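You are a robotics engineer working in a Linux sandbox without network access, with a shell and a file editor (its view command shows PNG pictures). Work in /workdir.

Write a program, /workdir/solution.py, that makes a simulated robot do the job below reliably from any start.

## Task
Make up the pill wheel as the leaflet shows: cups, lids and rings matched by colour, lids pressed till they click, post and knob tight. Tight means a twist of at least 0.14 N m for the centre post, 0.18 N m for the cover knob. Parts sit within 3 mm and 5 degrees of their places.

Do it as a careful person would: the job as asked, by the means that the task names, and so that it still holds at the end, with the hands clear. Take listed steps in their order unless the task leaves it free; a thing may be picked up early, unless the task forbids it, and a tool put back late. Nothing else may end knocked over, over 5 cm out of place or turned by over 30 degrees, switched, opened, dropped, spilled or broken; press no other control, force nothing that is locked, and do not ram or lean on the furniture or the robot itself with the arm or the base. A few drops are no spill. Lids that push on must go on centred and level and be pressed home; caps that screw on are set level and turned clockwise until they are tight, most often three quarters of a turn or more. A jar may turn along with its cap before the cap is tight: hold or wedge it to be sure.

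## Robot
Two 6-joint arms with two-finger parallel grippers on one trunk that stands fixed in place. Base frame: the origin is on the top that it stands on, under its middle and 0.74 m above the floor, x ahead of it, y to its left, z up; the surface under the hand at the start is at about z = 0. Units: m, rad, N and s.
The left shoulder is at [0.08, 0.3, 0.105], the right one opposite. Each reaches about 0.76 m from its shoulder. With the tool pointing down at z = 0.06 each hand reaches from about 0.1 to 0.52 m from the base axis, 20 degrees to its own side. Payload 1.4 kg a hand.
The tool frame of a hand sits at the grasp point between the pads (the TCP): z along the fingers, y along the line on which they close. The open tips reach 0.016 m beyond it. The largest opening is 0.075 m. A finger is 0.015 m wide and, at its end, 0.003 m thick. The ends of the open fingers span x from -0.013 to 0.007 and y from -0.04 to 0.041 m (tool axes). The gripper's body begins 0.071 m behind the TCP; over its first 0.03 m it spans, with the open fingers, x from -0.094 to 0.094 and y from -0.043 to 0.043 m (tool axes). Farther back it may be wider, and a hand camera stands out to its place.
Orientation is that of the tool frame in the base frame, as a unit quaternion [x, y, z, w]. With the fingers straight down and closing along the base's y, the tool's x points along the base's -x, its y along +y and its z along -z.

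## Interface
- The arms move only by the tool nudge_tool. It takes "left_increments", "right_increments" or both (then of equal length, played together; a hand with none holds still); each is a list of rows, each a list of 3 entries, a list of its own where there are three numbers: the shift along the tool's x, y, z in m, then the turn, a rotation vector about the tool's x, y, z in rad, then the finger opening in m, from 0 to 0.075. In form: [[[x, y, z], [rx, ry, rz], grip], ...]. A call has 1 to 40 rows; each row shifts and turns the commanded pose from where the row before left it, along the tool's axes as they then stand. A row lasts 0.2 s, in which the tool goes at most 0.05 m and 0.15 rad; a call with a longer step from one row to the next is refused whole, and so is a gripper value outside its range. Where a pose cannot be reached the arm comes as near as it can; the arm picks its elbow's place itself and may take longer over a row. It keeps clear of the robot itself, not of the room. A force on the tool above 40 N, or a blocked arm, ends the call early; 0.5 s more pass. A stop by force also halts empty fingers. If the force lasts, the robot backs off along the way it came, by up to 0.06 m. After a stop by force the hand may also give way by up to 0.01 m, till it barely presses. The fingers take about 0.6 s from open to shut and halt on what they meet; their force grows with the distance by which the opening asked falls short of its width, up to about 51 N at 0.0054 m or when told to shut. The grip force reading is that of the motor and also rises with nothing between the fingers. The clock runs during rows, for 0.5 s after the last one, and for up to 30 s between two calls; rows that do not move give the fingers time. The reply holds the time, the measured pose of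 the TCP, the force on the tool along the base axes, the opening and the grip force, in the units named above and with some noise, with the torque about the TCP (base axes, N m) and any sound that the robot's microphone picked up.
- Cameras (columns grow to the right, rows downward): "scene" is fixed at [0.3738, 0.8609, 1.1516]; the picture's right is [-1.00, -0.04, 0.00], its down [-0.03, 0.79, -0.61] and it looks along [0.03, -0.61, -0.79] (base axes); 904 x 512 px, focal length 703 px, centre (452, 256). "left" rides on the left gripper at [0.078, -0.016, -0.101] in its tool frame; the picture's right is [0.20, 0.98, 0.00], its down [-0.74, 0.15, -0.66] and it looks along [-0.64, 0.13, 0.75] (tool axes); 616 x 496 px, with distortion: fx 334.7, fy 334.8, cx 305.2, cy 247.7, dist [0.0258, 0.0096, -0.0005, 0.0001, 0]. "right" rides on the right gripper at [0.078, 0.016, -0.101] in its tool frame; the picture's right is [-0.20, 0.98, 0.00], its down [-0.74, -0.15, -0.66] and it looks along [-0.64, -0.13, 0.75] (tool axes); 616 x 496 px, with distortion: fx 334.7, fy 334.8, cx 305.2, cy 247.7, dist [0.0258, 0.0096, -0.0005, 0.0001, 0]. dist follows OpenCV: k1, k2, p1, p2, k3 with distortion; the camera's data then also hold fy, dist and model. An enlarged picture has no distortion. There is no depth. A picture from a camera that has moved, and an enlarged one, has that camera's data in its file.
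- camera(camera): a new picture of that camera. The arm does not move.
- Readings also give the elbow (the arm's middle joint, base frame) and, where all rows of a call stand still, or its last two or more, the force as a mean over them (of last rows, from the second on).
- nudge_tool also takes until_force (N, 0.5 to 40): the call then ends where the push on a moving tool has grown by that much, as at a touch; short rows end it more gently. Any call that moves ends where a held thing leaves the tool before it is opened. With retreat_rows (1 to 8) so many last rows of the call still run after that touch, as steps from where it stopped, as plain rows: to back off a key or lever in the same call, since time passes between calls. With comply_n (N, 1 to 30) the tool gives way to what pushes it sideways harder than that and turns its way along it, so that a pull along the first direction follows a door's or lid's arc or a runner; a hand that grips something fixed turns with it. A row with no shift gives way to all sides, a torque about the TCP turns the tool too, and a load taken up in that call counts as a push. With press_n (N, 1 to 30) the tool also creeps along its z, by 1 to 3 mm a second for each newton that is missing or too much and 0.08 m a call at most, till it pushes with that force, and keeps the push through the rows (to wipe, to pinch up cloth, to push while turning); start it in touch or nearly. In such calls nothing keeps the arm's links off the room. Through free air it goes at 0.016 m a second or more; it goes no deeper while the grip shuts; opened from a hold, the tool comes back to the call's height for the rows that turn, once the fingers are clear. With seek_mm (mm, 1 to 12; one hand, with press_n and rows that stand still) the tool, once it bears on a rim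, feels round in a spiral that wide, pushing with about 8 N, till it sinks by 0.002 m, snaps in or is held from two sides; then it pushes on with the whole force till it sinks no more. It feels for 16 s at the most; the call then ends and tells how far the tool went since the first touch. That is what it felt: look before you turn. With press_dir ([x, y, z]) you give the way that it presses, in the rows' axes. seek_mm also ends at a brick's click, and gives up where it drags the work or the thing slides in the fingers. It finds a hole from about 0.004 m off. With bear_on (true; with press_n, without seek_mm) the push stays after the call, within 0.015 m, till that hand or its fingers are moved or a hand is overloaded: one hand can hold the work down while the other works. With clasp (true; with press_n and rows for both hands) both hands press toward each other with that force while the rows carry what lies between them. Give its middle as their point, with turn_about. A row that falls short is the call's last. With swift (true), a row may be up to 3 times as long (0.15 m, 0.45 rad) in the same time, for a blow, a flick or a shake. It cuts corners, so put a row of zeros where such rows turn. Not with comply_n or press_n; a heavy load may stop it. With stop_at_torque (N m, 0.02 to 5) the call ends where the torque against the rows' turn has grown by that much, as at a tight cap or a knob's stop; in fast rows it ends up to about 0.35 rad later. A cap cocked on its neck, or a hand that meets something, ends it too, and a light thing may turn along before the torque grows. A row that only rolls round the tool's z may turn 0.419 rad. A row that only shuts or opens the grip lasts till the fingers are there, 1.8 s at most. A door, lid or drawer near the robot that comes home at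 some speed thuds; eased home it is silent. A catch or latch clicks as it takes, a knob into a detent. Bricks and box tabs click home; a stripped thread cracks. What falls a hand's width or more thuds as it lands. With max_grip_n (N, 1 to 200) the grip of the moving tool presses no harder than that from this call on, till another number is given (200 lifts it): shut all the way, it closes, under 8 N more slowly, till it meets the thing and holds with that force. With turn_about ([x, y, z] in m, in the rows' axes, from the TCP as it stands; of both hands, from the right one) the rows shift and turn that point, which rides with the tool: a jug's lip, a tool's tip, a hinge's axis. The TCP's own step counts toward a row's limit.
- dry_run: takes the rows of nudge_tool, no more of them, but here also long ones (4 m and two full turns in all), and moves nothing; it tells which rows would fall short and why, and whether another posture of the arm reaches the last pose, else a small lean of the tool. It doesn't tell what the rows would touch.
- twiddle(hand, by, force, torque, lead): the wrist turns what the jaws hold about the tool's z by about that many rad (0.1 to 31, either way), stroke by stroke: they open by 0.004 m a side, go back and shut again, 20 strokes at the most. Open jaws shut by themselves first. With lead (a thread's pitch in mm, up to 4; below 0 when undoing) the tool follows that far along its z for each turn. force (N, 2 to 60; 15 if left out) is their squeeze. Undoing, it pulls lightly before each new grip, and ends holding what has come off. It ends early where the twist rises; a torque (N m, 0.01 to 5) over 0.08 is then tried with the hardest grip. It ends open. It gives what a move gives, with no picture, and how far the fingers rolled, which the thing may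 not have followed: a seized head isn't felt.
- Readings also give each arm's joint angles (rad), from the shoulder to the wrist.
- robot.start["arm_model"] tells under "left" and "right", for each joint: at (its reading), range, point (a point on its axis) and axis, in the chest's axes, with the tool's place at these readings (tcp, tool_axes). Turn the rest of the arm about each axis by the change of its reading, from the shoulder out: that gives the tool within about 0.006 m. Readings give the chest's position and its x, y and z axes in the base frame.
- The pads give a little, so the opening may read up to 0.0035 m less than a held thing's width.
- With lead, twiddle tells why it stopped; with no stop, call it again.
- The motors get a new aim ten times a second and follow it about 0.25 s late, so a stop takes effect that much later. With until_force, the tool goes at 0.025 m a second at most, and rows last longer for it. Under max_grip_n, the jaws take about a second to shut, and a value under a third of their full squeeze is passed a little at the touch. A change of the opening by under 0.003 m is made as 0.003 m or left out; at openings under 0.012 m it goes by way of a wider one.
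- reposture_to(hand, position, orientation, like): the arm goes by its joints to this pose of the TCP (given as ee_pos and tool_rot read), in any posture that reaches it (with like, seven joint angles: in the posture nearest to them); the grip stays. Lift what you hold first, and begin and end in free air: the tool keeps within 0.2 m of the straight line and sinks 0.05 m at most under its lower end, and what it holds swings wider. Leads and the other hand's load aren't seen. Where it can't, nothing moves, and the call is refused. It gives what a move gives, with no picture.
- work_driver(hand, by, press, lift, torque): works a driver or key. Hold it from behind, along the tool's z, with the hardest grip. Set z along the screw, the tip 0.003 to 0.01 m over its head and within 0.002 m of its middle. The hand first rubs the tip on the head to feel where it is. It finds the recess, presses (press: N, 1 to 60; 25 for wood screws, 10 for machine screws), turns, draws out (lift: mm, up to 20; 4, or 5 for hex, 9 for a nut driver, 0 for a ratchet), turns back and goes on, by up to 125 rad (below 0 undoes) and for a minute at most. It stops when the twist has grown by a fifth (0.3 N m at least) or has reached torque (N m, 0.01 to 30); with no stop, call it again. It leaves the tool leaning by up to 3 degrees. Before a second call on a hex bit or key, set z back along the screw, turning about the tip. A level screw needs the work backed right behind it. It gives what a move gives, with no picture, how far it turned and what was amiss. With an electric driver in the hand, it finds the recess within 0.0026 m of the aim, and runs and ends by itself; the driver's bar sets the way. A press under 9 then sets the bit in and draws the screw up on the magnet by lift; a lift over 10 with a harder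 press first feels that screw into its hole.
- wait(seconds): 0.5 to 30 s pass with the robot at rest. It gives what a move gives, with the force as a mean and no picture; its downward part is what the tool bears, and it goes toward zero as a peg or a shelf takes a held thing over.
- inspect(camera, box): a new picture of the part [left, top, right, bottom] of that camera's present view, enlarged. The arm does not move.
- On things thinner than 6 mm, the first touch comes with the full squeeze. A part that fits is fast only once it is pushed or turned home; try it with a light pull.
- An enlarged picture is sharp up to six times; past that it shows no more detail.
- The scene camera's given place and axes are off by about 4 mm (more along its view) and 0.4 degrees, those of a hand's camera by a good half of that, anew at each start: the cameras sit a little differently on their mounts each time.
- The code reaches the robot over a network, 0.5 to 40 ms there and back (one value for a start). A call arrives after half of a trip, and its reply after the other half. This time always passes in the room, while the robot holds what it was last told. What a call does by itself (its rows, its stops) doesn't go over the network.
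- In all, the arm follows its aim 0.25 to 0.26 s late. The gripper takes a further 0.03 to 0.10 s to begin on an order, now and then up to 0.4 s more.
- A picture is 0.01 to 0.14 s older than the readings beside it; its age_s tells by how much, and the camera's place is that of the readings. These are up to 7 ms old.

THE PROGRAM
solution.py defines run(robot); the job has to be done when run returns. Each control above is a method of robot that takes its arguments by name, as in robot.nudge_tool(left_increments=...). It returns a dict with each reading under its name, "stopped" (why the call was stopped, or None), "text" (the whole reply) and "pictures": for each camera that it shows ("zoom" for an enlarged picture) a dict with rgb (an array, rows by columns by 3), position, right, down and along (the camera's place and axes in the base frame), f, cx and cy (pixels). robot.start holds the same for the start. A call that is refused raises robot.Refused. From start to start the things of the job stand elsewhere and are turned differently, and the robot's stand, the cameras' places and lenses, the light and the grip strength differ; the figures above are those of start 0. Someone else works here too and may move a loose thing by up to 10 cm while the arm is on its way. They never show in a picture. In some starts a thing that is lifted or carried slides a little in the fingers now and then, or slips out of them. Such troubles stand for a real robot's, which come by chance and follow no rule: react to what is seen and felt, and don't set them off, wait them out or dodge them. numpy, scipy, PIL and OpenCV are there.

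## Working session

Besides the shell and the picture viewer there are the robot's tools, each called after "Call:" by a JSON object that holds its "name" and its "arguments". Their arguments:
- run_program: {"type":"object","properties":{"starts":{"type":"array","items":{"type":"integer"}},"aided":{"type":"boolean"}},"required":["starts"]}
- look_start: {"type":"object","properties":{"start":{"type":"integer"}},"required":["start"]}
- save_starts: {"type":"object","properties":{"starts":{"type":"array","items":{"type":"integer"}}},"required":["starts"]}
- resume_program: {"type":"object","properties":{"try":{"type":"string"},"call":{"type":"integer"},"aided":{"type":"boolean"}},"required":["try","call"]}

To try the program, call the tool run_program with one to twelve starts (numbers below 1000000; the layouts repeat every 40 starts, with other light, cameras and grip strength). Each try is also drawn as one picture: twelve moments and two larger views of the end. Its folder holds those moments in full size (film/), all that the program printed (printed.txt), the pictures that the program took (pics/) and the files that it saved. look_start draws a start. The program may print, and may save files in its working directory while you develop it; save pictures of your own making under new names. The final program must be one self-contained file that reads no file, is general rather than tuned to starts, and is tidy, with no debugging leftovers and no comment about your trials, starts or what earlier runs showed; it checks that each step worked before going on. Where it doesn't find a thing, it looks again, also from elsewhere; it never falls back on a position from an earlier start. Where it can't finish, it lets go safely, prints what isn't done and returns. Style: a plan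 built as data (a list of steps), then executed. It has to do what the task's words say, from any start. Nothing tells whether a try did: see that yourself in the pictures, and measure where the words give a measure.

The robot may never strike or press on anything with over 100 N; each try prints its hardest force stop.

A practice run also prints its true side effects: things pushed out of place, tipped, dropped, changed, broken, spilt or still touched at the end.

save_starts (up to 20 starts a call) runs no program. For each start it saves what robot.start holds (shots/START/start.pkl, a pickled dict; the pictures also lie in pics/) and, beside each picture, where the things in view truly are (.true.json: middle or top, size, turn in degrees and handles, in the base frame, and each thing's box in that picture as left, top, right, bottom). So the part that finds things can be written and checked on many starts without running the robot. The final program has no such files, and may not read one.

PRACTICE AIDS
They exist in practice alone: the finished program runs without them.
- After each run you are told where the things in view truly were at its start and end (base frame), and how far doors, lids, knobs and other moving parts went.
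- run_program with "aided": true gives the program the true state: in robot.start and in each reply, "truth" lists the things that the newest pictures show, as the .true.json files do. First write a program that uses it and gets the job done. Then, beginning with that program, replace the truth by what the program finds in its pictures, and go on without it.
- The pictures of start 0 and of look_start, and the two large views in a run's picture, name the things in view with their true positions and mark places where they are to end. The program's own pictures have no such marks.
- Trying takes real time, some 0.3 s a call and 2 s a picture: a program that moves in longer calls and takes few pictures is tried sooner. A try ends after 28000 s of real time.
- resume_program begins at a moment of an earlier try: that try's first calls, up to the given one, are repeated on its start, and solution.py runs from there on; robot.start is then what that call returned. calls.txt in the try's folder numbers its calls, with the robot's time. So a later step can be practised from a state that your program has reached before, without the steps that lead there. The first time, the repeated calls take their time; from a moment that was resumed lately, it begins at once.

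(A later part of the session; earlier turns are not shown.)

```bash
cd /workdir && cat src/a_head.py src/b_view.py src/c_arm.py
```

```text
"""Makes up the pill wheel: post, cups, lids, cover and knob, in the leaflet's order.

The left hand assembles with its fingers upright. Things beyond that reach are
first fetched to a free spot, by the right hand or by the leaning left hand.
Every grasp and every fit is lined up and checked with the hand's own camera.
"""
import itertools
from dataclasses import dataclass
from functools import cached_property, lru_cache

import cv2
import numpy as np
from scipy.optimize import least_squares
from scipy.spatial import ConvexHull
from scipy.spatial.transform import Rotation

# The kit. Outlines are solids of revolution: (radius, height) of each rim, in metres.
COLOURS = ("red", "orange", "yellow", "green", "blue", "purple", "pink")  # clockwise
DECK = 0.014
RING_CIRCLE = 0.058
DISC = ((0.1, 0.0), (0.1, 0.0125), (0.0985, DECK))
RING = ((0.021, DECK), (0.021, DECK + 0.009))
STUD_TOP = 0.025
POST_BODY, POST_TOP = 0.042, 0.068
COVER_RADIUS, COVER_ROOF, BORE_RADIUS = 0.085, 0.042, 0.0037
SEAT_HEIGHTS = {"post": DECK, "cup": DECK, "lid": DECK + 0.022, "cover": DECK + 0.002, "knob": DECK + 0.059}
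SHAPES = {
    "cup": ((0.015, 0.0), (0.01735, 0.002), (0.0174, 0.0215), (0.015, 0.028)),
    "lid": ((0.0178, 0.0), (0.0176, 0.0103), (0.0167, 0.0113)),
    "knob": ((0.0143, 0.0), (0.0147, 0.014), (0.012, 0.018)),
    "post": ((0.0126, 0.0), (0.0124, POST_BODY)),
    "cover": ((0.0169, 0.04), (0.0169, 0.0558), (0.016, 0.057)),  # its hub
}
COLOURLESS = {  # told by their edges alone, those of bore and stud included
    "post": ((0.0, 0.0), *SHAPES["post"], (0.0027, POST_BODY), (0.0027, POST_TOP), (0.0, POST_TOP)),
    "cover": (*SHAPES["cover"], (BORE_RADIUS, 0.057)),
}
HUES = {  # first hue, last hue, least and greatest saturation
    "red": (-6, 16, 0.52, 1.0), "orange": (16, 34, 0.62, 1.0), "yellow": (37, 62, 0.6, 1.0),
    "green": (85, 148, 0.25, 1.0), "teal": (150, 192, 0.25, 1.0), "blue": (198, 245, 0.22, 1.0),
    "purple": (250, 308, 0.22, 1.0), "pink": (312, 367, 0.13, 0.56),
}
HUES_IN_SHEEN = {"red": (4, 14, 0.36, 1.0), "orange": (17, 29.5, 0.48, 1.0), "yellow": (43, 66, 0.42, 1.0)}
WHITE_TINT, GRIPPER_TINT = (1.04, 1.0, 0.93), (1.09, 1.0, 0.85)

UP = np.array([0.0, 0.0, 1.0])
FINGERS_DOWN = np.diag([-1.0, 1.0, -1.0])


class Trouble(Exception):
    """A step did not come out as it should."""


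def turn(vector):
    return cv2.Rodrigues(np.asarray(vector, float))[0]


def turn_vector(matrix):
    return Rotation.from_matrix(matrix).as_rotvec()


def heading(angle):
    return np.array([np.cos(angle), np.sin(angle), 0.0])


def bearing(vector):
    return np.arctan2(vector[1], vector[0])


def wrap(angle):
    return (angle + np.pi) % (2 * np.pi) - np.pi


def span(a, b):
    """Distance between two places, seen from above."""
    return float(np.hypot(a[0] - b[0], a[1] - b[1]))


@dataclass
class Pose:
    R: np.ndarray
    p: np.ndarray

    def __matmul__(self, other):
        if isinstance(other, Pose):
            return Pose(self.R @ other.R, self.R @ other.p + self.p)
        return np.asarray(other, float) @ self.R.T + self.p

    def inverse(self):
        return Pose(self.R.T, -self.R.T @ self.p)

    def shifted(self, by):
        return Pose(self.R, self.p + by)

    @property
    def tilt(self):
        return float(np.arccos(np.clip(self.R[2, 2], -1, 1)))


def standing(place, yaw=0.0):
    return Pose(turn(UP * yaw), np.array(place, float))


def facing(yaw, pitch=0.0):
    """Tool axes with a level closing line, the fingers leaning toward yaw by pitch."""
    return turn(UP * yaw) @ turn([0, -pitch, 0]) @ FINGERS_DOWN


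def ring_place(colour):
    return RING_CIRCLE * heading(-2 * np.pi * COLOURS.index(colour) / len(COLOURS))


# ---------------------------------------------------------------- pictures

class View:
    """A picture without distortion, and the pose of the camera that took it."""

    def __init__(self, picture, gains=(1.0, 1.0, 1.0)):
        self.focal = np.array([picture["f"], picture.get("fy", picture["f"])], float)
        self.centre = np.array([picture["cx"], picture["cy"]], float)
        self.K = np.array([[self.focal[0], 0, self.centre[0]], [0, self.focal[1], self.centre[1]], [0, 0, 1]])
        rgb = np.ascontiguousarray(picture["rgb"])
        if "dist" in picture:
            rgb = cv2.undistort(rgb, self.K, np.array(picture["dist"], float))
        axes = np.array([picture["right"], picture["down"], picture["along"]], float).T
        self.pose = Pose(Rotation.from_matrix(axes).as_matrix(), np.array(picture["position"], float))
        self.size = np.array(rgb.shape[1::-1])
        self.rgb = np.minimum(rgb * np.float32(gains) / 255, 1)
        self.light = self.rgb ** 2.2
        self.tone = cv2.transform(np.log(self.rgb + 0.08), np.array([[1, -1, 0], [0, -1, 1], [0.13, 0.13, 0.13]]))
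        smooth = cv2.GaussianBlur(self.rgb, (0, 0), 0.8)
        self.hue, self.sat, self.val = cv2.split(cv2.cvtColor(smooth, cv2.COLOR_RGB2HSV))
        wood = self.coloured(26, 47, 0.24, 0.6) & (self.val > 0.35)
        enough = wood.mean() > 0.03
        self.wood_val = float(np.percentile(self.val[wood], 60)) if enough else float(np.median(self.val))
        self.wood_sat = float(np.median(self.sat[wood])) if enough else 0.38
        self.masks, self.slants = {}, {}
        self.gripper = self.mask("dark")

    def project(self, points):
        local = (np.asarray(points, float) - self.pose.p) @ self.pose.R
        return local[..., :2] / np.maximum(local[..., 2:], 1e-3) * self.focal + self.centre

    def scale(self, point):
        """Pixels to a metre at that point."""
        return self.focal[0] / max((point - self.pose.p) @ self.pose.R[:, 2], 1e-3)

    def shows(self, point, margin=0.0):
        """Whether the point, with this many metres round it, is inside the picture."""
        pixel, rim = self.project(point), margin * self.scale(point)
        return bool((pixel > rim).all() and (pixel < self.size - rim).all())

    def covered(self, balls):
        """A mask of what these spheres hide."""
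        hidden = np.zeros(self.val.shape, np.float32)
        for *middle, radius in balls:
            if radius * self.scale(middle) < 0.4 * self.focal[0]:
                cv2.circle(hidden, self.project(middle).clip(-5000, 5000).astype(int).tolist(), int(radius * self.scale(middle)), 1, -1)
        return hidden

    def coloured(self, first, last, least, most):
        return ((self.hue - first) % 360 < last - first) & (self.sat > least) & (self.sat <= most)

    def mask(self, paint):
        """How well each pixel agrees with a paint, from 0 to 1."""
        if paint not in self.masks:
            value = self.val / self.wood_val
            if paint in HUES:
                found = self.coloured(*HUES[paint]) & (value > 0.14)
                if paint in HUES_IN_SHEEN:
                    found |= self.coloured(*HUES_IN_SHEEN[paint]) & (value > 0.95)
            elif paint.startswith("pale"):
                first, last = HUES[paint.split()[1]][:2]
                found = self.coloured(first - 8, last + 8, 0.08, 1.0)
            elif paint == "grey":
                found = np.clip((0.85 - self.sat / self.wood_sat) / 0.3, 0, 1) * (value > 0.3) * (value < 1.0)
            elif paint == "clear":
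                found = np.clip((0.85 - self.sat / self.wood_sat) / 0.3, 0, 1) * (value > 0.45)
            elif paint == "paper":
                found = (self.sat < 0.62 * self.wood_sat) & (value > 0.6)
            else:
                found = (value < 0.48) & (self.sat < 0.4)
            self.masks[paint] = found.astype(np.float32)
        return self.masks[paint]

    def edge_slants(self, blur):
        """The slant of the edge at each pixel, as a vector at twice its angle; short where the edge is faint."""
        if blur not in self.slants:
            smooth = cv2.GaussianBlur(np.log(self.rgb + 0.08), (0, 0), blur)
            across, down = (cv2.Sobel(smooth, -1, *order) * blur / 8 for order in ((1, 0), (0, 1)))
            slants = np.dstack([(down ** 2 - across ** 2).sum(2), -2 * (across * down).sum(2)])
            self.slants[blur] = slants / ((across ** 2 + down ** 2).sum(2, keepdims=True) + 0.0003)
        return self.slants[blur]


def white_balance(colours, tint):
    """Gains for red, green and blue that give these colours the tint they have in plain light."""
    levels = np.log(colours.reshape(-1, 3) + 0.004)
    cast = np.median(levels - levels[:, 1:2], axis=0) - np.log(tint)
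    return np.exp(-0.8 * (cast - cast.mean()))


class Camera:
    """A camera, freed of its colour cast. That shows on the white points named, or else on the hand's own gripper."""

    def __init__(self, robot, name, whites=None):
        self.robot, self.name = robot, name
        first = View(robot.start["pictures"][name])
        self.given, self.focal, self.centre, self.size = first.pose, first.focal, first.centre, first.size
        if whites is None:
            self.gains = white_balance(first.rgb[-70:-6, self.size[0] // 3:-self.size[0] // 3], GRIPPER_TINT)
        else:
            colours = [colour for colour in sample(first.rgb, first.project(whites)) if 0.45 < colour.max() < 0.98]
            self.gains = white_balance(np.array(colours + [WHITE_TINT] * 10), WHITE_TINT)

    def view(self, pose, at=None, radius=0.04):
        """A new picture; enlarged round a point, if one is named, as seen from the camera's pose."""
        if at is None:
            return View(self.robot.camera(camera=self.name)["pictures"][self.name], self.gains)
        local = pose.inverse() @ at
        depth = max(local[2], 0.03)
        half = self.size * np.clip(radius * self.focal[0] * np.linalg.norm(local) / depth ** 2 / self.size[1], 1 / 12, 0.5)
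        middle = np.clip(local[:2] / depth * self.focal + self.centre, half, self.size - half)
        box = np.concatenate([middle - half, middle + half]).round().tolist()
        return View(self.robot.inspect(camera=self.name, box=box)["pictures"]["zoom"], self.gains)

    def look(self, at=None, radius=0.04):
        view = self.view(self.given, at, radius)
        view.pose = self.given
        return view


def sample(image, pixels):
    grid = np.asarray(pixels, np.float32)
    rows = grid.reshape(-1, grid.shape[-2], 2)
    return cv2.remap(image, rows, None, cv2.INTER_LINEAR).reshape(grid.shape[:-1] + image.shape[2:])


def rims(shape, place=(0.0, 0.0, 0.0), count=60):
    angles = np.linspace(0, 2 * np.pi, count, endpoint=False)
    circle = np.stack([np.cos(angles), np.sin(angles), 0 * angles], 1)
    return np.concatenate([circle * radius + UP * height for radius, height in shape]) + place


def silhouette(view, pose, points):
    pixels = view.project(pose @ points).astype(np.float32)
    order = cv2.convexHull(pixels, returnPoints=False)[:, 0]
    return points[order], pixels[order]


def outline(view, pose, points, count=64):
    """Evenly spaced points on a convex solid's outline, their pixels and outward normals."""
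    corners, pixels = silhouette(view, pose, points)
    sides = np.roll(pixels, -1, 0) - pixels
    lengths = np.linalg.norm(sides, axis=1) + 1e-9
    ends = np.cumsum(lengths)
    along = (np.arange(count) + 0.5) * ends[-1] / count
    side = np.searchsorted(ends, along)
    part = (1 - (ends[side] - along) / lengths[side])[:, None]
    spots = corners[side] * (1 - part) + np.roll(corners, -1, 0)[side] * part
    seen = view.project(pose @ spots)
    normals = sides[side][:, ::-1] * [1, -1] / lengths[side][:, None]
    normals *= np.sign(((seen - pixels.mean(0)) * normals).sum(1))[:, None]
    return spots, seen, normals


def paint_tone(view, paint, pixels):
    """The colour that a paint has within this outline, or None if it isn't there."""
    left, top = np.clip(pixels.min(0), 0, view.size).astype(int)
    right, bottom = np.clip(pixels.max(0) + 1, 0, view.size).astype(int)
    inside = np.zeros((bottom - top, right - left), np.uint8)
    if inside.size:
        cv2.fillConvexPoly(inside, (pixels - [left, top]).astype(np.int32), 1)
    tones = view.tone[top:bottom, left:right][inside * view.mask(paint)[top:bottom, left:right] > 0.5]
    return np.median(tones, axis=0) if len(tones) > 10 else None


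def edge_offsets(view, paint, pixels, normals, reach):
    """How far along each normal the paint ends; nan where it doesn't, or where a finger hides it."""
    tone = paint_tone(view, paint, pixels)
    if tone is None:
        return np.full(len(pixels), np.nan)
    steps = np.arange(-reach - 5, reach + 5.1, 0.5)
    line = pixels[:, None] + normals[:, None] * steps[:, None]
    unlike = np.square(sample(view.tone, line) - tone).sum(2)
    total = np.cumsum(1 - np.minimum(unlike / max(np.percentile(unlike[:, -4:].mean(1), 45), 0.01), 1), 1)
    fall = (2 * total[:, 7:-7] - total[:, :-14] - total[:, 14:]) / 7
    near = 1 - 0.4 * (steps[7:-7] / (reach + 2)) ** 2
    best = np.argmax(fall * near, 1)
    rough = steps[7:-7][best] + 0.25
    change = np.square(np.diff(sample(view.light, line), axis=1)).sum(2) + 1e-12
    middles = steps[:-1] + 0.25
    for width in (2.0, 1.5):
        weight = change * np.exp(-0.5 * ((middles - rough[:, None]) / width) ** 2)
        rough = (weight * middles).sum(1) / weight.sum(1)
    beyond = pixels + normals * (rough[:, None] + 4)
    good = ((beyond > 6) & (beyond < view.size - 6)).all(1) & (fall[np.arange(len(best)), best] > 0.2)
    return np.where(good & (sample(view.gripper, beyond) < 0.5), rough, np.nan)


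def fit(view, solids, guess, slack, sway, hidden_by=()):
    """Pulls the outlines of painted solids onto the picture's edges.

    slack (m) and sway (rad) say how far off the guess may be; hidden_by lists pixel
    polygons where no edge is to be taken. Returns the pose and the share of the
    outline in view that lies on an edge.
    """
    middle = np.mean([points.mean(0) for _, points in solids], 0)
    pose, share = guess, 0.0
    widest = max(3.0, min(40.0, np.max(slack) * view.scale(guess @ middle)))
    looseness = np.concatenate([np.broadcast_to(slack, 3), np.broadcast_to(sway, 3)])
    for reach in (widest, 0.6 * widest + 1, 0.25 * widest + 2, 3.0, 2.5):
        shapes = [(paint, silhouette(view, pose, points)[1]) for paint, points in solids]
        found, in_picture, in_all = [], 0, 0
        for index, (paint, points) in enumerate(solids):
            spots, pixels, normals = outline(view, pose, points)
            covers = [s for i, (p, s) in enumerate(shapes) if p == paint and i != index] + list(hidden_by)
            free = np.array([all(cv2.pointPolygonTest(c, tuple(map(float, u)), True) < -3 for c in covers) for u in pixels])
            offsets = edge_offsets(view, paint, pixels, normals, reach)
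            good = free & np.isfinite(offsets)
            in_picture += np.sum(free & ((pixels > 8) & (pixels < view.size - 8)).all(1) & (sample(view.gripper, pixels + 4 * normals) < 0.5))
            in_all += np.sum(free)
            found.append((spots[good], (pixels + normals * offsets[:, None])[good], normals[good]))
< truncated lines 324-330 >
...([((view.project(world + 1e-5 * axis) - edges) * normals).sum(1) - miss for axis in np.eye(3)], 1) / 1e-5
            slopes = np.hstack([pull, np.cross(world - pivot, pull)])
            weights = 1 / (1 + (miss / (0.3 * reach)) ** 2) / max(4.0, 0.1 * reach ** 2)
            moved = np.concatenate([pivot - guess @ middle, turn_vector(pose.R @ guess.R.T)])
            normal = slopes.T @ (slopes * weights[:, None]) + np.diag(looseness ** -2.0)
            step = -np.linalg.solve(normal, slopes.T @ (weights * miss) + moved * looseness ** -2.0)
            R = turn(step[3:]) @ pose.R
            pose = Pose(R, pivot + step[:3] - R @ middle)
        share = np.sum(np.abs(miss) < 1.0 + 0.00025 * view.scale(pivot)) / max(in_picture, 0.75 * in_all / len(solids) ** 0.5)
    return pose, share


def match(view, paint, points, guess, slack):
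    """Slides a solid's silhouette over the picture; returns the pose where it agrees best, and how well."""
    middle = guess @ points.mean(0)
    at = view.project(middle)
    shape = silhouette(view, guess, points)[1] - at
    shrink = min(1.0, 14 / np.abs(shape).max())
    body = np.zeros((45, 45), np.uint8)
    cv2.fillConvexPoly(body, np.round(shape * shrink + 22).astype(np.int32), 1)
    band = cv2.dilate(body, np.ones((9, 9), np.uint8)) - body
    kernel = (body / body.sum() - 0.7 * band / band.sum()).astype(np.float32)
    small = cv2.resize(view.mask(paint), None, fx=shrink, fy=shrink, interpolation=cv2.INTER_AREA)
    score = cv2.filter2D(small, -1, kernel, borderType=cv2.BORDER_CONSTANT)
    pixels = (np.stack(np.indices(score.shape)[::-1], -1) + 0.5) / shrink - 0.5
    score[np.linalg.norm(pixels - at, axis=2) > slack * view.scale(middle) + 1 / shrink] = -1
    best = np.unravel_index(np.argmax(score), score.shape)
    shift = view.pose.R[:, :2] @ (pixels[best] - at) / view.scale(middle)
    ray = (middle + shift - view.pose.p) / np.linalg.norm(middle + shift - view.pose.p)
    return guess.shifted(shift + ray * np.clip(shift[2] / max(-ray[2], 0.1), -slack, slack)), float(score[best])


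def visible_edges(view, pose, profile):
    """Points on the edges of those faces of a turned part that look toward the camera, and the way that each edge runs."""
    eye = pose.inverse() @ view.pose.p
    flank, circles, sides = np.cross(UP, heading(bearing(eye))), [], []
    for face in zip(profile, profile[1:]):
        (lower, bottom), (upper, top) = face
        for radius, height in face:
            out = rims(((1.0, 0.0),), count=int(245 * radius ** 0.5))
            circle = out * radius + UP * height
            circles.append(circle[((eye - circle) * (out * (top - bottom) + UP * (lower - upper))).sum(1) > 0])
        sides += [side * upper * flank + UP * height for side in (-1, 1) for height in np.arange(bottom + 0.002, top, 0.002)]
    circles = np.unique(np.vstack(circles), axis=0)
    return pose @ np.vstack([circles, sides]), np.vstack([np.cross(UP, circles), [0.01 * UP] * len(sides)]) @ pose.R.T


def match_edges(view, profile, guess, slack, sway):
    """Shifts and turns a part till its edges lie on the picture's, whatever their colour; returns the pose and how well."""
    def best_shift(pose, reach, step, depths):
        aside = np.arange(-reach, reach + step / 2, step)
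        grid = np.array(list(itertools.product(aside, aside, depths)))
        shifts = grid[np.hypot(grid[:, 0], grid[:, 1]) < reach + step / 2] @ [*view.pose.R.T[:2], sight_line(pose)]
        points, ways = visible_edges(view, pose, profile)
        slant = 2 * bearing((view.project(points + 0.01 * ways) - view.project(points)).T)
        slants = view.edge_slants(round(max(1.2, 0.45 * step * view.scale(guess @ middle)), 1))
        scores = (sample(slants, view.project(points + shifts[:, None])) * np.c_[np.cos(slant), np.sin(slant)]).sum(2).mean(1)
        return pose.shifted(shifts[np.argmax(scores)]), float(scores.max())

    def best_turn(pose, part, *search):
        sides = (-1, 0, 1) if np.max(sway) > 0.01 else (0,)
        turned = [Pose(turn(np.full(3, side * part) * sway), pose @ middle) @ pose.shifted(-(pose @ middle)) for side in sides]
        return max((best_shift(option, *search) for option in turned), key=lambda pair: pair[1])

    def sight_line(pose):
        return (pose @ middle - view.pose.p) / np.linalg.norm(pose @ middle - view.pose.p)

    middle = UP * np.mean(profile, 0)[1]
    found = [best_turn(guess, 0.55, slack, 0.001, [depth]) for depth in np.linspace(-slack, slack, 7)]
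    for part, step, kept in ((0.3, 0.0005, 3), (0.16, 0.0003, 1), (0.08, 0.0001, 1)):
        found = [best_turn(pose, part, 4 * step, step, np.linspace(-12, 12, 5) * step) for pose, _ in found]
        found = sorted(found, key=lambda pair: -pair[1])[:kept]
    return found[0]


# ---------------------------------------------------------------- arms

UPPER_ARM, FOREARM, WRIST_LINK = 0.264, 0.2522, 0.074
SHOULDER_OUT, SHOULDER_UP, ELBOW_BEND = 0.02, 0.105, 0.2404
CRANK = np.array([0.044, 0.0, 0.1664])  # from the grasp point to the wrist
STOP_WEIGHTS = np.array([1, 1, 0.4, 1, 1, 1])  # a nearly straight elbow has little reach left to give
WIDE_OPEN = 0.075
STILL = [0.0, 0.0, 0.0]
# What an arm's readings may be off by: joint zeros, place and slant of its foot, droop of the wrist, camera mount.
ERROR_SPREAD = np.array([0.02] * 3 + [0.05] * 3 + [0.015] * 3 + [0.008] * 2 + [0.02] * 2 + [0.004] * 3)


def linkage(root, joints):
    """Shoulder, elbow, forearm's end and wrist, and the pose of the tool."""
    swing, lift, elbow, nod, lean, roll = joints
    out = heading(swing)
    pitch = np.pi - ELBOW_BEND - lift - elbow - nod
    links = [root + SHOULDER_OUT * out + SHOULDER_UP * UP]
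    for length, slope in ((UPPER_ARM, lift), (FOREARM, lift + elbow), (WRIST_LINK, np.pi - pitch)):
        links.append(links[-1] + length * (np.sin(slope) * out + np.cos(slope) * UP))
    axes = wrist_axes(swing, pitch, lean, roll)
    return np.array(links), Pose(axes @ FINGERS_DOWN, links[-1] - axes @ CRANK)


def wrist_axes(swing, pitch, lean, roll):
    return turn(UP * swing) @ turn([0, -pitch, 0]) @ turn([lean, 0, 0]) @ turn(UP * roll)


def to_polar(root, pose):
    """Swing and radius of the wrist, height of the grasp point, and the hand's pitch, lean and roll."""
    axes = pose.R @ FINGERS_DOWN
    wrist = pose.p + axes @ CRANK - root
    local = turn(-UP * bearing(wrist)) @ axes
    return np.array([bearing(wrist), np.hypot(wrist[0], wrist[1]), pose.p[2], np.arctan2(-local[0, 2], local[2, 2]),
                     -np.arcsin(np.clip(local[1, 2], -1, 1)), np.arctan2(local[1, 0], local[1, 1])])


def from_polar(root, polar):
    swing, radius, height, pitch, lean, roll = polar
    axes = wrist_axes(swing, pitch, lean, roll)
    place = root + radius * heading(swing) - axes @ CRANK
    return Pose(axes @ FINGERS_DOWN, np.array([place[0], place[1], height]))


def joints_for(root, pose):
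    swing, radius, height, pitch, lean, roll = to_polar(root, pose)
    out = radius - WRIST_LINK * np.sin(pitch) - SHOULDER_OUT
    up = height + (pose.R @ FINGERS_DOWN @ CRANK)[2] + WRIST_LINK * np.cos(pitch) - SHOULDER_UP
    stretch = (out ** 2 + up ** 2 - UPPER_ARM ** 2 - FOREARM ** 2) / (2 * UPPER_ARM * FOREARM)
    elbow = np.arccos(np.clip(stretch, -1, 1))
    lift = np.arctan2(out, up) - np.arctan2(FOREARM * np.sin(elbow), UPPER_ARM + FOREARM * np.cos(elbow))
    return np.array([swing, lift, elbow, np.pi - ELBOW_BEND - pitch - lift - elbow, lean, roll])


def joint_errors(joints, errors):
    pitch = np.pi - ELBOW_BEND - joints[1:4].sum()
    return errors[:6] + [0, 0, 0, errors[11] * np.sin(pitch), errors[12] * np.sin(joints[4]), 0]


class Arm:
    """One arm. Its poses are true ones; what the motors read is corrected by the calibration."""

    def __init__(self, robot, side):
        self.robot, self.side = robot, side
        self.sign = 1 if side == "left" else -1
        self.root = np.array([0.06, 0.3 * self.sign, 0.0])
        back, inward = 2.58, 3.02
        self.lowest = np.array([-inward if self.sign > 0 else -back, -1.53, 0.1, -1.53, -1.53, -2.05])
        self.highest = np.array([back if self.sign > 0 else inward, 2.05, 2.8, 1.53, 1.53, 2.05])
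        self.errors = np.zeros(len(ERROR_SPREAD))
        self.calibrated = False
        self.gap = WIDE_OPEN
        self.load = self.hold = None  # the thing in the hand, and its pose in the tool's axes
        self.hold_as_seen = None
        self.clicked = False
        self.note(robot.start)
        self.camera = Camera(robot, side)
        self.mount = self.reading.inverse() @ self.camera.given
        self.mount_shift = np.zeros(3)

    def note(self, reply):
        self.reply = reply
        self.reading = Pose(Rotation.from_quat(reply[self.side + "_tool_rot"]).as_matrix(),
                            np.array(reply[self.side + "_ee_pos"], float))
        self.opening = reply[self.side + "_opening"]

    def foot(self, errors):
        slant = turn([errors[9], errors[10], 0])
        return Pose(slant, self.root - slant @ self.root + errors[6:9])

    def true_pose(self, reading, errors):
        joints = joints_for(self.root, reading)
        return self.foot(errors) @ linkage(self.root, joints + joint_errors(joints, errors))[1]

    def lens(self, errors):
        """The camera's pose in the tool's axes."""
        return Pose(turn(errors[13:16]) @ self.mount.R, self.mount.p + self.mount_shift)

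    @property
    def pose(self):
        return self.true_pose(self.reading, self.errors)

    def joints(self, pose):
        """What the joints have to read for the tool to be there."""
        true = joints_for(self.root, self.foot(self.errors).inverse() @ pose)
        return true - joint_errors(true - joint_errors(true, self.errors), self.errors)

    def reserve(self, pose):
        """How far the nearest joint stays from its stop, in rad; negative beyond reach."""
        read = self.joints(pose)
        both = np.array([read, read + joint_errors(read, self.errors)])
        return float(min(((both - self.lowest) * STOP_WEIGHTS).min(), (self.highest - both).min()))

    def aim(self, pose):
        """The reading that brings the tool there, or as near as the joints allow."""
        return linkage(self.root, np.clip(self.joints(pose), self.lowest + 0.01, self.highest - 0.01))[1]

    def nearest(self, pose, reserve=0.07):
        """The pose, leaned out and drawn in just enough to be within reach."""
        out = heading(bearing(pose.p - self.root))
        for lean in np.arange(0.0, 0.7, 0.025):
            eased = Pose(turn(np.cross(out, UP) * lean) @ pose.R, pose.p - 0.05 * lean * out)
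            if self.reserve(eased) > reserve:
                return eased
        return self.true_pose(self.aim(pose), self.errors)

    def rows(self, path):
        rows, last = [], self.reading
        for pose in path:
            aim = self.aim(self.nearest(pose, -0.01))
            for between in line(last, aim, 0.045, 0.14):
                step = last.inverse() @ between
                rows.append([step.p.tolist(), turn_vector(step.R).tolist(), self.gap])
                last = between
        return rows

    def keeps_clear(self, path):
        """Asks the robot whether the arm could follow the path without meeting the robot itself."""
        aims = [self.reading] + [self.aim(pose) for pose in path[::-1][::len(path) // 40 + 1][::-1]]
        steps = [a.inverse() @ b for a, b in zip(aims, aims[1:])]
        rows = [[step.p.tolist(), turn_vector(step.R).tolist(), self.gap] for step in steps]
        return not rows or "would meet" not in self.robot.dry_run(**{self.side + "_increments": rows})["text"]

    def play(self, rows, **options):
        """Runs the rows; tells whether they ended at the torque that the options name."""
        for first in range(0, len(rows), 40):
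            self.note(self.robot.nudge_tool(**{self.side + "_increments": rows[first:first + 40]}, **options))
            self.clicked |= any(sound in self.reply["text"] for sound in ("snap", "click"))
            if self.reply["stopped"]:
                if "stop_at_torque" in options and "torque" in self.reply["stopped"]:
                    return True
                raise Trouble(f"the {self.side} arm {self.reply['stopped']}")
            if "out of reach" in self.reply["text"]:
                break
        return False

    def pause(self, count=1):
        return [[STILL, STILL, self.gap]] * count

    def follow(self, path, **options):
        return self.play(self.rows(path) + self.pause(), **options)

    def move(self, goal, pace=0.02, **options):
        return self.follow(line(self.pose, goal, pace, 0.12), **options)

    def settle(self, goal, within=0.001, tries=4):
        """Nudges the trailing joints on until the tool is at the goal, by half steps once it has overshot."""
        before, part = np.zeros(3), 1.0
        for limit in [within] * tries + [2 * within] * 2:
            miss, swivel = goal.p - self.pose.p, turn_vector(goal.R @ self.pose.R.T)
            if np.linalg.norm(miss * [1, 1, 0.6]) < limit and np.linalg.norm(swivel) < 20 * limit:
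                return
            if miss @ before < -0.6 * before @ before:
                part = 0.6
            before = miss
            self.move(Pose(turn(part * swivel) @ self.pose.R, self.pose.p + part * miss))

    def downward(self):
        return (self.pose.R.T @ -UP).tolist()

    def press(self, force, depth=0.012):
        """Creeps straight down, by about that depth at most, until it pushes with that force."""
        self.play(self.pause(3 + int(depth / 0.0024)), press_n=force, press_dir=self.downward())

    def rise(self, height):
        goal = self.nearest(above(self.pose, height), 0.035)
        self.move(goal)
        self.settle(goal, 0.005, tries=2)

    def jaws(self, gap, **options):
        self.gap = float(np.clip(gap, 0, WIDE_OPEN))
        self.play(self.pause(3), **options)

    def grips(self, thing):
        return -0.006 < self.opening - thing.width < 0.002

    def look(self, at=None, radius=0.04):
        view = self.camera.view(self.pose @ self.lens(self.errors), at, radius)
        self.reading = view.pose @ self.mount.inverse()
        view.pose = self.pose @ self.lens(self.errors)
        view.gripper = view.gripper * view.covered(arm_balls(self, self.pose, self.opening)[0] + [0, 0, 0, 0.005])
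        return view


def above(pose, height):
    """Up from a pose of the tool; a leaning hand also draws back a little."""
    return pose.shifted(height * (UP - 0.35 * pose.R[:, 2] * [1, 1, 0]))


def line(start, end, pace, twist):
    """Poses in even steps after start, up to end."""
    shift, swivel = end.p - start.p, turn_vector(end.R @ start.R.T)
    count = int(max(np.linalg.norm(shift) / pace, np.linalg.norm(swivel) / twist)) + 1
    return [Pose(turn(swivel * k / count) @ start.R, start.p + shift * k / count) for k in range(1, count + 1)]
```

```bash
cd /workdir && cat src/d_table.py src/e_survey.py
```

```text
# ---------------------------------------------------------------- the table and the room on it

BULK = {  # radius, bottom and top of the cylinders that enclose each kind of thing
    "cup": ((0.0175, 0.0, 0.028),), "lid": ((0.018, 0.0, 0.011),), "knob": ((0.015, 0.0, 0.018),),
    "post": ((0.013, 0.0, POST_BODY), (0.01, POST_BODY, POST_TOP)),
    "cover": ((COVER_RADIUS, 0.0, COVER_ROOF), (0.017, COVER_ROOF, 0.057)),
}
PAGE_WIDTH, PAGE_HEIGHT, PAGE_LEAN = 0.42, 0.297, 0.49
WALL_BEHIND_PAGE = 0.22
LEDGE_HEIGHT, LEDGE_DEPTH = 0.37, 0.035  # on the wall
TUCKED = 0.21  # from an arm's foot to its wrist
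FIXTURES = np.array([[0, 0, 0.05, 0.04], [0, 0, 0.04, 0.1]]  # x, y, radius, top: the mast's foot and the arms' feet
                    + [[0.06, y, 0.045, 0.15] for y in (-0.3, 0.3)]
                    + [[0.06 + x, y + side, 0.024, 0.012] for y in (-0.3, 0.3) for x in (-0.016, 0.016)
                       for side in (-0.08, -0.05, 0.05, 0.08)])
MAST = np.array([[-0.35 * rise, 0, 0.08 + rise, 0.025] for rise in np.arange(0.02, 0.45, 0.025)])


@dataclass(eq=False)
class Thing:
    """A loose part. Its pose has the origin in the middle of its underside, and z along its axis."""
    kind: str
    paint: str
    pose: Pose = None
    fitted: bool = False
    tried: tuple = ()  # arms and tool axes with which taking it has failed

    def __str__(self):
        return f"{self.paint} {self.kind}" if self.kind in ("cup", "lid") else self.kind

    @cached_property
    def points(self):
        return rims(SHAPES[self.kind])

    @property
    def middle(self):
        return self.pose @ self.points.mean(0)

    @property
    def upright(self):
        return self.pose.tilt < 0.4

    @property
    def radius(self):
        return BULK[self.kind][0][0]

    @property
    def least_share(self):
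        """How much of its outline has to be seen. The grey post stands out little."""
        return 0.35 if self.kind == "post" else 0.5

    @property
    def width(self):
        """Where the fingers take it."""
        return 2 * max(radius for radius, _ in SHAPES[self.kind])

    def pillars(self, pose):
        if pose.tilt < 0.4:
            return [[*pose.p[:2], radius, pose.p[2] + top] for radius, _, top in BULK[self.kind]]
        discs = [(pose @ (UP * height), radius) for radius, bottom, top in BULK[self.kind]
                 for height in np.linspace(bottom, top, 4)]
        return [[*middle[:2], radius, middle[2] + radius] for middle, radius in discs]

    @cached_property
    def shell(self):
        """Points that stand for the thing while it is carried."""
        circles = [(radius, height) for radius, bottom, top in BULK[self.kind] for height in (bottom, top)]
        circles += [(radius, 0.0) for radius in np.arange(0.01, self.radius - 0.01, 0.02)]
        return rims(circles, count=32 if self.kind == "cover" else 8)


@lru_cache(maxsize=64)
def hand_balls(gap, sign):
    """Spheres that fill the fingers, the gripper and its camera: x, y, z in the tool's axes, and radius."""
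    balls = []
    for z in (0.0145, 0.008, 0.0, -0.01, -0.022, -0.036, -0.052):
        radius = np.interp(z, (-0.06, -0.04, -0.02, 0.0, 0.016), (0.013, 0.011, 0.0065, 0.003, 0.0015))
        first, last = 0.007 - radius, z - 0.021 + 1.4 * radius
        for x in np.linspace(first, last, int((first - last) / max(1.3 * radius, 0.005)) + 2):
            balls += [[x, side * (gap / 2 + radius), z, radius] for side in (-1, 1)]
    balls += [[x, side * (gap / 2 + y), -0.06, 0.011] for x in (-0.087, -0.068, -0.003) for y in (0.008, 0.022) for side in (-1, 1)]
    balls += [[x, y, -0.085, 0.02] for x in (-0.076, -0.044, -0.012) for y in (-0.025, 0.0, 0.025)]
    balls += [[-0.044, 0, z, 0.033] for z in (-0.11, -0.14)]
    balls += [[0.03, -0.006 * sign, -0.12, 0.01], [0.055, -0.011 * sign, -0.115, 0.01], [0.084, -0.017 * sign, -0.109, 0.0185]]
    return np.array(balls)


def arm_balls(arm, pose, gap):
    """Spheres for the hand, for wrist and forearm, and for the upper arm."""
    hand = hand_balls(round(gap, 3), arm.sign)
    joints = joints_for(arm.root, pose)
    shoulder, elbow, cuff, wrist = linkage(arm.root, joints)[0]
    ahead = np.cross(wrist - cuff, np.cross(heading(joints[0]), UP)) / -WRIST_LINK
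    fore = [wrist, wrist + 0.055 * ahead] + [cuff + (elbow - cuff) * part for part in np.linspace(0, 1, 6)]
    upper = [shoulder + (elbow - shoulder) * part for part in np.linspace(0, 1, 7)]
    return (np.column_stack([pose @ hand[:, :3], hand[:, 3]]),
            np.column_stack([fore, np.full(len(fore), 0.038)]), np.column_stack([upper, np.full(len(upper), 0.033)]))


def gap_to_pillars(balls, pillars):
    if not len(pillars):
        return 1.0
    aside = np.linalg.norm(balls[:, None, :2] - pillars[:, :2], axis=2) - pillars[:, 2]
    above = balls[:, None, 2] - pillars[:, 3]
    distance = np.hypot(np.maximum(aside, 0), np.maximum(above, 0)) + np.minimum(np.maximum(aside, above), 0)
    return float((distance - balls[:, 3:]).min())


def gap_to_balls(balls, others):
    return float((np.linalg.norm(balls[:, None, :3] - others[:, :3], axis=2) - balls[:, 3:] - others[:, 3]).min())


class Table:
    """What is known to stand on the table."""

    def __init__(self, robot):
        self.robot = robot
        self.left, self.right = self.arms = Arm(robot, "left"), Arm(robot, "right")
        links = [linkage(arm.root, joints_for(arm.root, arm.reading))[0] for arm in self.arms]
        self.scene = Camera(robot, "scene", np.vstack([np.linspace(*ends[k:k + 2], 60)[18:42] for ends in links for k in (0, 1)]))
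        self.wheel = None  # its x points to the red ring
        self.leaflet = None  # origin in the middle of the page's lower edge, x out of the page
        self.last_seen = np.array([0.35, 0.15, 0.0])  # where a search begins
        self.ground = FIXTURES[:, :2].tolist()  # places known to lie on the table
        self.post, self.cover, self.knob = Thing("post", "grey"), Thing("cover", "clear"), Thing("knob", "teal")
        self.cups = {colour: Thing("cup", colour) for colour in COLOURS}
        self.lids = {colour: Thing("lid", colour) for colour in COLOURS}
        self.things = [self.post, *self.cups.values(), *self.lids.values(), self.cover, self.knob]

    def seat(self, thing):
        """Where the thing belongs, in the wheel's axes."""
        centre = ring_place(thing.paint) if thing.kind in ("cup", "lid") else np.zeros(3)
        return centre + UP * SEAT_HEIGHTS[thing.kind]

    def move_wheel(self, pose):
        for thing in self.things:
            if thing.fitted:
                thing.pose = standing(pose @ self.seat(thing))
        self.wheel = pose

    def lose(self, thing):
        self.last_seen, thing.pose, thing.tried = thing.pose.p, None, ()

    def lose_wheel(self):
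        self.last_seen, self.wheel = self.wheel.p, None

    def standing_things(self):
        held = [arm.load for arm in self.arms]
        return [thing for thing in self.things if thing.pose is not None and thing not in held]

    def on_wheel(self, place):
        return self.wheel is not None and span(place, self.wheel.p) < DISC[0][0]

    def missing(self):
        return [thing for thing in self.things if thing.pose is None]

    def other(self, arm):
        return self.right if arm is self.left else self.left

    @property
    def fixtures(self):
        """The robot's own feet, where the calibration has found them to stand."""
        return FIXTURES + np.append(self.left.errors[6:8], (0, 0))

    def pillars(self, without=None):
        pillars = [pillar for thing in self.standing_things() if thing is not without for pillar in thing.pillars(thing.pose)]
        if self.wheel is not None:
            x, y, z = self.wheel.p
            pillars += [[x, y, 0.1, z + DECK], [x, y, 0.004, z + STUD_TOP]]
            pillars += [[*(self.wheel @ ring_place(colour))[:2], RING[1][0], z + RING[1][1]] for colour in COLOURS]
        return np.array(pillars + self.fixtures.tolist())

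    def gap_to_leaflet(self, balls):
        if self.leaflet is None:
            return 1.0
        x, y, z = (self.leaflet.inverse() @ balls[:, :3]).T
        beyond = np.array([x * np.cos(PAGE_LEAN) + z * np.sin(PAGE_LEAN), np.abs(y) - PAGE_WIDTH / 2,
                           z - PAGE_HEIGHT * np.cos(PAGE_LEAN)])
        page = np.linalg.norm(np.maximum(beyond, 0), axis=0) + np.minimum(beyond.max(0), 0)
        wall = x + WALL_BEHIND_PAGE - np.clip(z + balls[:, 3] - LEDGE_HEIGHT, 0, LEDGE_DEPTH)
        return float((np.minimum(page, wall) - balls[:, 3]).min())


def berth(table, arm):
    """Where the arm waits: out to its own side, as far as the wall allows."""
    poses = [from_polar(arm.root, [swing * arm.sign, radius, 0.14, 0, 0, 0]) for radius in (0.29, TUCKED) for swing in (1.5, 1.9)]
    return max(poses, key=lambda pose: min(table.gap_to_leaflet(np.vstack(arm_balls(arm, pose, WIDE_OPEN))), 0.06))


class Room:
    """Tells how much room one arm has at a pose, among the things as they stand now.

    The other arm counts as waiting at its berth, with a wide margin, unless the room is for a move right now.
    """

    def __init__(self, table, arm, target=None, target_pose=None, right_now=False, floor=0.0):
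        self.table, self.arm, self.floor, other = table, arm, floor, table.other(arm)
        self.pillars = table.pillars(without=target)
        self.aimed_at = np.array([])
        if target_pose is not None:
            self.aimed_at = np.array(target.pillars(target_pose))
            self.floor = min((target_pose @ target.shell)[:, 2].min(), 0.008)
        self.balls = np.vstack([MAST, *arm_balls(other, other.pose if right_now else berth(table, other), other.gap)])
        self.balls[:, 3] += 0.0 if right_now else 0.025
        self.own_margin = 0.012 if right_now else 0.025

    def at(self, pose, gap, carried=None):
        hand, fore, upper = arm_balls(self.arm, pose, gap)
        if carried is not None:
            hand = np.vstack([hand, np.column_stack([pose @ carried, np.zeros(len(carried))])])
        moving = np.vstack([hand, fore])
        # The table and the thing aimed at are well known, so the hand may come nearer to them.
        known = min((moving[:, 2] - moving[:, 3]).min() - self.floor, gap_to_pillars(moving, self.aimed_at))
        return min(3 * known + 0.006, gap_to_pillars(moving, self.pillars), gap_to_balls(np.vstack([moving, upper]), self.balls),
                   gap_to_balls(np.vstack([hand, fore[:2]]), upper) - self.own_margin, self.table.gap_to_leaflet(moving))


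def routes(table, arm, goal):
    """Paths to the goal, best first: up as far as needed, round the arm's foot, drawn in if need be, and down."""
    room = Room(table, arm, right_now=True)
    carried = None if arm.load is None else arm.hold @ arm.load.shell
    wanted = 0.025 if arm.calibrated else 0.04
    ends = [(pose.p, room.at(pose, arm.gap, carried) - 0.003) for pose in (arm.pose, goal)]
    start, end = (to_polar(arm.root, pose) for pose in (arm.pose, goal))
    hanging = 0.016 if carried is None else max(pose.p[2] - (pose @ carried)[:, 2].min() for pose in (arm.pose, goal))
    lowest = hanging + (POST_TOP + 0.02 if table.missing() else 0.05)
    tight = []
    detours = itertools.product((0.6, 0.32, 0.24, 0.18), np.arange(lowest, 0.22, 0.02))
    for tucked, height in sorted(detours, key=lambda detour: detour[1] - 0.2 * detour[0]):
        corners = [start.copy() for _ in range(3)] + [end.copy() for _ in range(3)]
        for index in (1, 2, 3, 4):
            corners[index][2] = max(corners[index][2], height)
        for index in (2, 3):
            corners[index][1] = min(corners[index][1], tucked)
        path = []
        for a, b in zip(corners, corners[1:]):
            count = int(np.ceil(np.linalg.norm((b - a) / [0.03 / max(a[1], b[1], 0.25), 0.03, 0.025, 0.11, 0.11, 0.135])))
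            path += [arm.nearest(from_polar(arm.root, a + (b - a) * k / count)) for k in range(1, count + 1)]
        spare = min((room.at(pose, arm.gap, carried) - min(wanted, *(had + 0.25 * span(pose.p, place) for place, had in ends))
                     for pose in path), default=0.0)
        if spare >= 0:
            yield path
        elif spare >= 0.008 - wanted:
            tight.append((spare, path))
    yield from (path for _, path in sorted(tight, key=lambda option: -option[0]))


def passable(table, arm, goal, drop=0.0):
    """Whether the hand gets to the goal, the last stretch straight down, without meeting the robot itself."""
    park(table, table.other(arm))
    leeway = [goal.shifted(0.003 * (heading(angle) - UP)) for angle in np.arange(0, 6, 1.5)]
    paths = routes(table, arm, arm.nearest(above(goal, drop)))
    return any(arm.keeps_clear(path + leeway) for path in itertools.islice(paths, 0, 5, 2))


def travel(table, arm, goal):
    """Takes the hand to the goal, or as near as it reaches, with the other arm out of the way."""
    park(table, table.other(arm))
    go(table, arm, goal)


def go(table, arm, goal):
    goal = arm.nearest(goal)
    for _ in range(4):
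        path = next(filter(arm.keeps_clear, routes(table, arm, goal)), None) or next(routes(table, arm, goal), None)
        if path is None:
            raise Trouble(f"the {arm.side} arm has no free way")
        arm.follow(path)
        if np.linalg.norm(arm.pose.p - goal.p) < 0.025 and np.linalg.norm(turn_vector(arm.pose.R @ goal.R.T)) < 0.15:
            return
    raise Trouble(f"the {arm.side} arm falls short")


def park(table, arm):
    if span(arm.pose.p, berth(table, arm).p) > 0.06:
        go(table, arm, berth(table, arm))


# ---------------------------------------------------------------- finding things

CELL = 0.004
GRID = np.stack(np.meshgrid(np.arange(-0.2, 0.92, CELL), np.arange(-0.56, 0.8, CELL), [0.0], indexing="ij"), -1)[:, :, 0]
RANGE_ERROR = {"cup": 0.014, "lid": 0.008, "knob": 0.03, "post": 0.035, "cover": 0.015}  # of a distance told by size


def page_points(across, upward):
    return np.array([[-rise * np.sin(PAGE_LEAN), side, rise * np.cos(PAGE_LEAN)] for side in across for rise in upward])


def in_plain_sight(table, view, leaflet=True):
    """A mask of the picture without the arms and the leaflet."""
    balls = np.vstack([part for arm in table.arms for part in arm_balls(arm, arm.pose, arm.gap)]
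                      + [[*arm.root[:2], height, 0.04] for arm in table.arms for height in (0.02, 0.06)])
    free = 1 - view.covered(balls[balls[:, 3] > 0.015] * [1, 1, 1, 1.2])
    if leaflet and table.leaflet is not None:
        page = table.leaflet @ page_points(np.linspace(-0.51, 0.51, 9) * PAGE_WIDTH, np.linspace(0, PAGE_HEIGHT, 7))
        ahead = [point for point in page if view.scale(point) < view.focal[0] / 0.04]
        if len(ahead) > 2:
            cv2.fillConvexPoly(free, cv2.convexHull(view.project(ahead).astype(np.int32)), 0)
    return free


def from_above(view, image, height):
    """The picture, laid out on the table's grid at that height."""
    return sample(image, view.project(GRID + UP * height))


def disc(radius):
    cells = np.arange(-int(radius / CELL), int(radius / CELL) + 1) * CELL
    return (np.hypot(*np.meshgrid(cells, cells)) <= radius).astype(np.float32)


def mean_round(image, radius):
    return cv2.filter2D(image, -1, disc(radius) / disc(radius).sum(), borderType=cv2.BORDER_CONSTANT)


def find_leaflet(table, view):
    """Fits the leaning page to the paper white in the picture."""
    free = in_plain_sight(table, view, leaflet=False)
    paper = cv2.GaussianBlur(view.mask("paper") * free, (0, 0), 1.5)
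    across, upward = np.linspace(-0.5, 0.5, 15) * (PAGE_WIDTH - 0.016), np.linspace(0.008, PAGE_HEIGHT - 0.008, 9)
    page = page_points(across, upward)
    border = np.vstack([page_points(across, (-0.012, PAGE_HEIGHT + 0.012)), page_points(np.array([-0.5, 0.5]) * (PAGE_WIDTH + 0.024), upward)])

    def share(points, poses):
        cos, sin = np.cos(poses[:, 2:]), np.sin(poses[:, 2:])
        x, y, z = points.T
        pixels = view.project(np.stack([poses[:, :1] + cos * x - sin * y, poses[:, 1:2] + sin * x + cos * y, z + 0 * cos], -1))
        return sample(paper, pixels).sum(1) / (sample(free, pixels).sum(1) + 0.15 * len(points))

    poses = np.array(list(itertools.product(np.arange(0.15, 0.9, 0.04), np.arange(-0.5, 0.55, 0.05), np.pi + np.arange(-1.4, 1.5, 0.2))))
    around = np.array(list(itertools.product((-1, 0, 1), repeat=3))) * [0.02, 0.025, 0.1]
    poses = poses[np.argsort(share(border, poses) - 2 * share(page, poses))[:60]]
    for shrink in (1.0, 1.0, 0.5, 0.5, 0.25, 0.25, 0.12, 0.12):
        trials = (poses[:, None] + shrink * around).reshape(-1, 3)
        scores = (share(page, trials) - share(border, trials)).reshape(len(poses), -1)
        poses += shrink * around[scores.argmax(1)]
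    x, y, yaw = poses[scores.max(1).argmax()]
    if scores.max() > 0.3:
        table.leaflet = standing([x, y, 0.0], yaw)


def find_wheel(table, eye, view):
    """Looks for the seven colours in their circle; tells whether they were found."""
    free = in_plain_sight(table, view)
    heights = {paint: (points[:, 2].max() + RING[1][1]) / 2 for paint, points in wheel_solids(table)}
    maps = [np.minimum(mean_round(from_above(view, view.mask(paint) * free, height), 0.026), 0.12) for paint, height in heights.items()]
    deck = mean_round(from_above(view, view.mask("paper") * free, DECK), DISC[0][0])
    options = []
    for yaw in np.radians(np.arange(0, 360, 6)):
        offsets = [np.round(turn(UP * yaw) @ ring_place(colour) / CELL).astype(int)[:2] for colour in COLOURS]
        votes = 0.6 * deck + sum(np.roll(found, -offset, (0, 1)) for found, offset in zip(maps, offsets))
        options.append((votes.max(), yaw, np.argmax(votes)))
    votes, yaw, cell = max(options)
    if votes < 0.4:
        return False
    guess = standing(GRID.reshape(-1, 3)[cell], yaw)
    close = eye.look(guess.p, 0.13)
    for slack in (0.014, 0.01, 0.005):
        guess, share = fit(close, wheel_solids(table), guess, np.array([slack, slack, 0.0004]), np.array([1e-4, 1e-4, 0.15]))
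    if share > 0.3:
        table.move_wheel(guess)
    return share > 0.3


def level_scene(table):
    """The wheel's size tells how far off it is; corrects the scene camera's pose till the wheel stands on the table there."""
    scene = table.scene
    if not find_wheel(table, scene, scene.look()):
        return
    view, pose = scene.look(table.wheel.p, 0.13), table.wheel
    for _ in range(8):
        pose, share = fit(view, wheel_solids(table), pose, 0.007, np.array([1e-4, 1e-4, 0.05]))
    if share > 0.55:
        ray = pose.p - scene.given.p
        scene.given = Pose(turn(np.cross(UP, ray) * pose.p[2] / (ray @ ray)), pose.p * [1, 1, 0]) @ scene.given.shifted(-pose.p)
        table.move_wheel(pose.shifted(-UP * pose.p))


def candidates(table, view, free, thing):
    """Places where the picture has a patch of the thing's colour and size that nothing else accounts for."""
    def patches(floor):
        found = from_above(view, view.mask(thing.paint) * free, floor + BULK[thing.kind][0][2] / 2)
        return mean_round(found, radius) - 0.8 * mean_round(found, 2.2 * radius)

    def within(reach, place):
        return np.linalg.norm(GRID[..., :2] - place[:2], axis=2) < reach

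    radius = 0.02 if thing.kind == "post" else thing.radius
    score, floors = patches(0.0), np.zeros(GRID.shape[:2])
    taken = [(0.02, other.middle) for other in table.standing_things() if other is not thing and other.paint == thing.paint]
    taken += [(COVER_RADIUS, other.middle) for other in table.standing_things() if other is table.cover is not thing]
    taken += [(0.105, table.wheel.p)] if table.wheel is not None else []
    for reach, place in taken + [(fixture[2] + 0.01, fixture) for fixture in table.fixtures]:
        score[within(reach, place)] = 0
    if table.cover.fitted:
        roof, height = within(COVER_RADIUS, table.cover.pose.p), table.cover.pose.p[2] + COVER_ROOF
        score[roof], floors[roof] = patches(height)[roof], height
    places = []
    while score.max() > 0.3 and len(places) < 4:
        places.append(GRID.reshape(-1, 3)[np.argmax(score)] + UP * floors.flat[np.argmax(score)])
        score[within(2 * radius, places[-1])] = 0
    return places


def lying(thing, middle, yaw):
    """The pose of the thing on its side, with its axis toward yaw."""
    axes = turn(UP * yaw) @ turn([0, np.pi / 2, 0])
    return Pose(axes, np.array([middle[0], middle[1], thing.width / 2]) - axes @ thing.points.mean(0))


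def locate(view, thing, guess, slack, sway=1e-4, hidden_by=()):
    """The pose of a thing close to the guess, and the share of its outline that is seen there."""
    if thing.kind == "cover":
        return match_edges(view, COLOURLESS["cover"], guess, np.max(slack), 0.0)
    return fit(view, [(thing.paint, thing.points)], guess, slack, sway, hidden_by)


def pinpoint(view, thing, guess, hidden_by=()):
    """Locates a thing that rests at the guess's height, though it may be a centimetre or two from it."""
    slack, sway = 0.03 if thing.kind == "cover" else 0.018, np.array([1e-4, 1e-4, 1e-4 if guess.tilt < 0.4 else 0.22])
    if thing.kind in COLOURLESS:
        pose, share = match_edges(view, COLOURLESS[thing.kind], guess, slack, sway)
    else:
        pose, score = match(view, thing.paint, thing.points, guess, slack)
        pose, share = locate(view, thing, pose, 0.005, sway, hidden_by) if score > 0.3 else (guess, 0.0)
    middle = thing.points.mean(0)
    distance = np.linalg.norm(pose @ middle - view.pose.p)
    ray, back = (pose @ middle - view.pose.p) / distance, guess @ middle - pose @ middle
    # The distance is told by the thing's size, by the height at which it rests, and by the guess.
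    shifts = (0.0, back[2] / min(ray[2], -0.05), back @ ray)
    spreads = np.array([RANGE_ERROR[thing.kind] * distance, 0.002 / ray[2], slack / 2])
    return pose.shifted(ray * np.average(shifts, weights=spreads ** -2)), share


def looks_hollow(view, pose, top):
    inner = view.project(pose @ rims(((0.004, top), (0.007, top), (0.01, top))))
    rim = view.project(pose @ rims(((0.0142, top),)))
    return np.median(sample(view.val, inner)) < 0.85 * np.median(sample(view.val, rim))


def readings(view, thing, place):
    """The ways in which the patch at this place could be the thing, best first: how well each fits, and the pose."""
    pose, share = pinpoint(view, thing, standing(place))
    if thing.kind in ("cup", "lid") and looks_hollow(view, pose, SHAPES[thing.kind][-1][1]) != (thing.kind == "cup"):
        share -= 0.25
    found = [(share, pose)]
    if thing.kind == "post" or thing.kind == "cup" and share < 0.8:
        found += [pinpoint(view, thing, lying(thing, place, yaw))[::-1] for yaw in np.radians(np.arange(0, 360, 22.5))]
    return sorted(found, key=lambda pair: -pair[0])


def survey(table, eye):
    """Takes a picture and finds in it what is missing, or no longer where it was."""
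    view = eye.look()
    if table.wheel is None:
        find_wheel(table, eye, view)
    free = in_plain_sight(table, view)
    loose = [thing for thing in table.things if not thing.fitted and all(arm.load is not thing for arm in table.arms)]
    for thing in loose:
        places = candidates(table, view, free, thing)
        if thing.pose is not None:
            if any(span(place, thing.middle) < thing.radius + 0.004 for place in places) and thing is not table.cover:
                continue
            places = [place for place in places if 0.02 < span(place, thing.middle) < 0.14]
        for place in places:
            close = eye.look(place + thing.points.mean(0), 0.06 if thing is table.cover else 0.05)
            alike = [other for other in table.things if other.paint == thing.paint]
            (score, pose), seen = max(((readings(close, other, place)[0], other) for other in alike), key=lambda pair: pair[0][0])
            if score > (0.7 if seen.kind in ("cup", "lid") else 0.52) and seen in loose:
                seen.pose = pose
                table.ground.append(pose.p[:2].tolist())
                if seen is thing:
                    break
```

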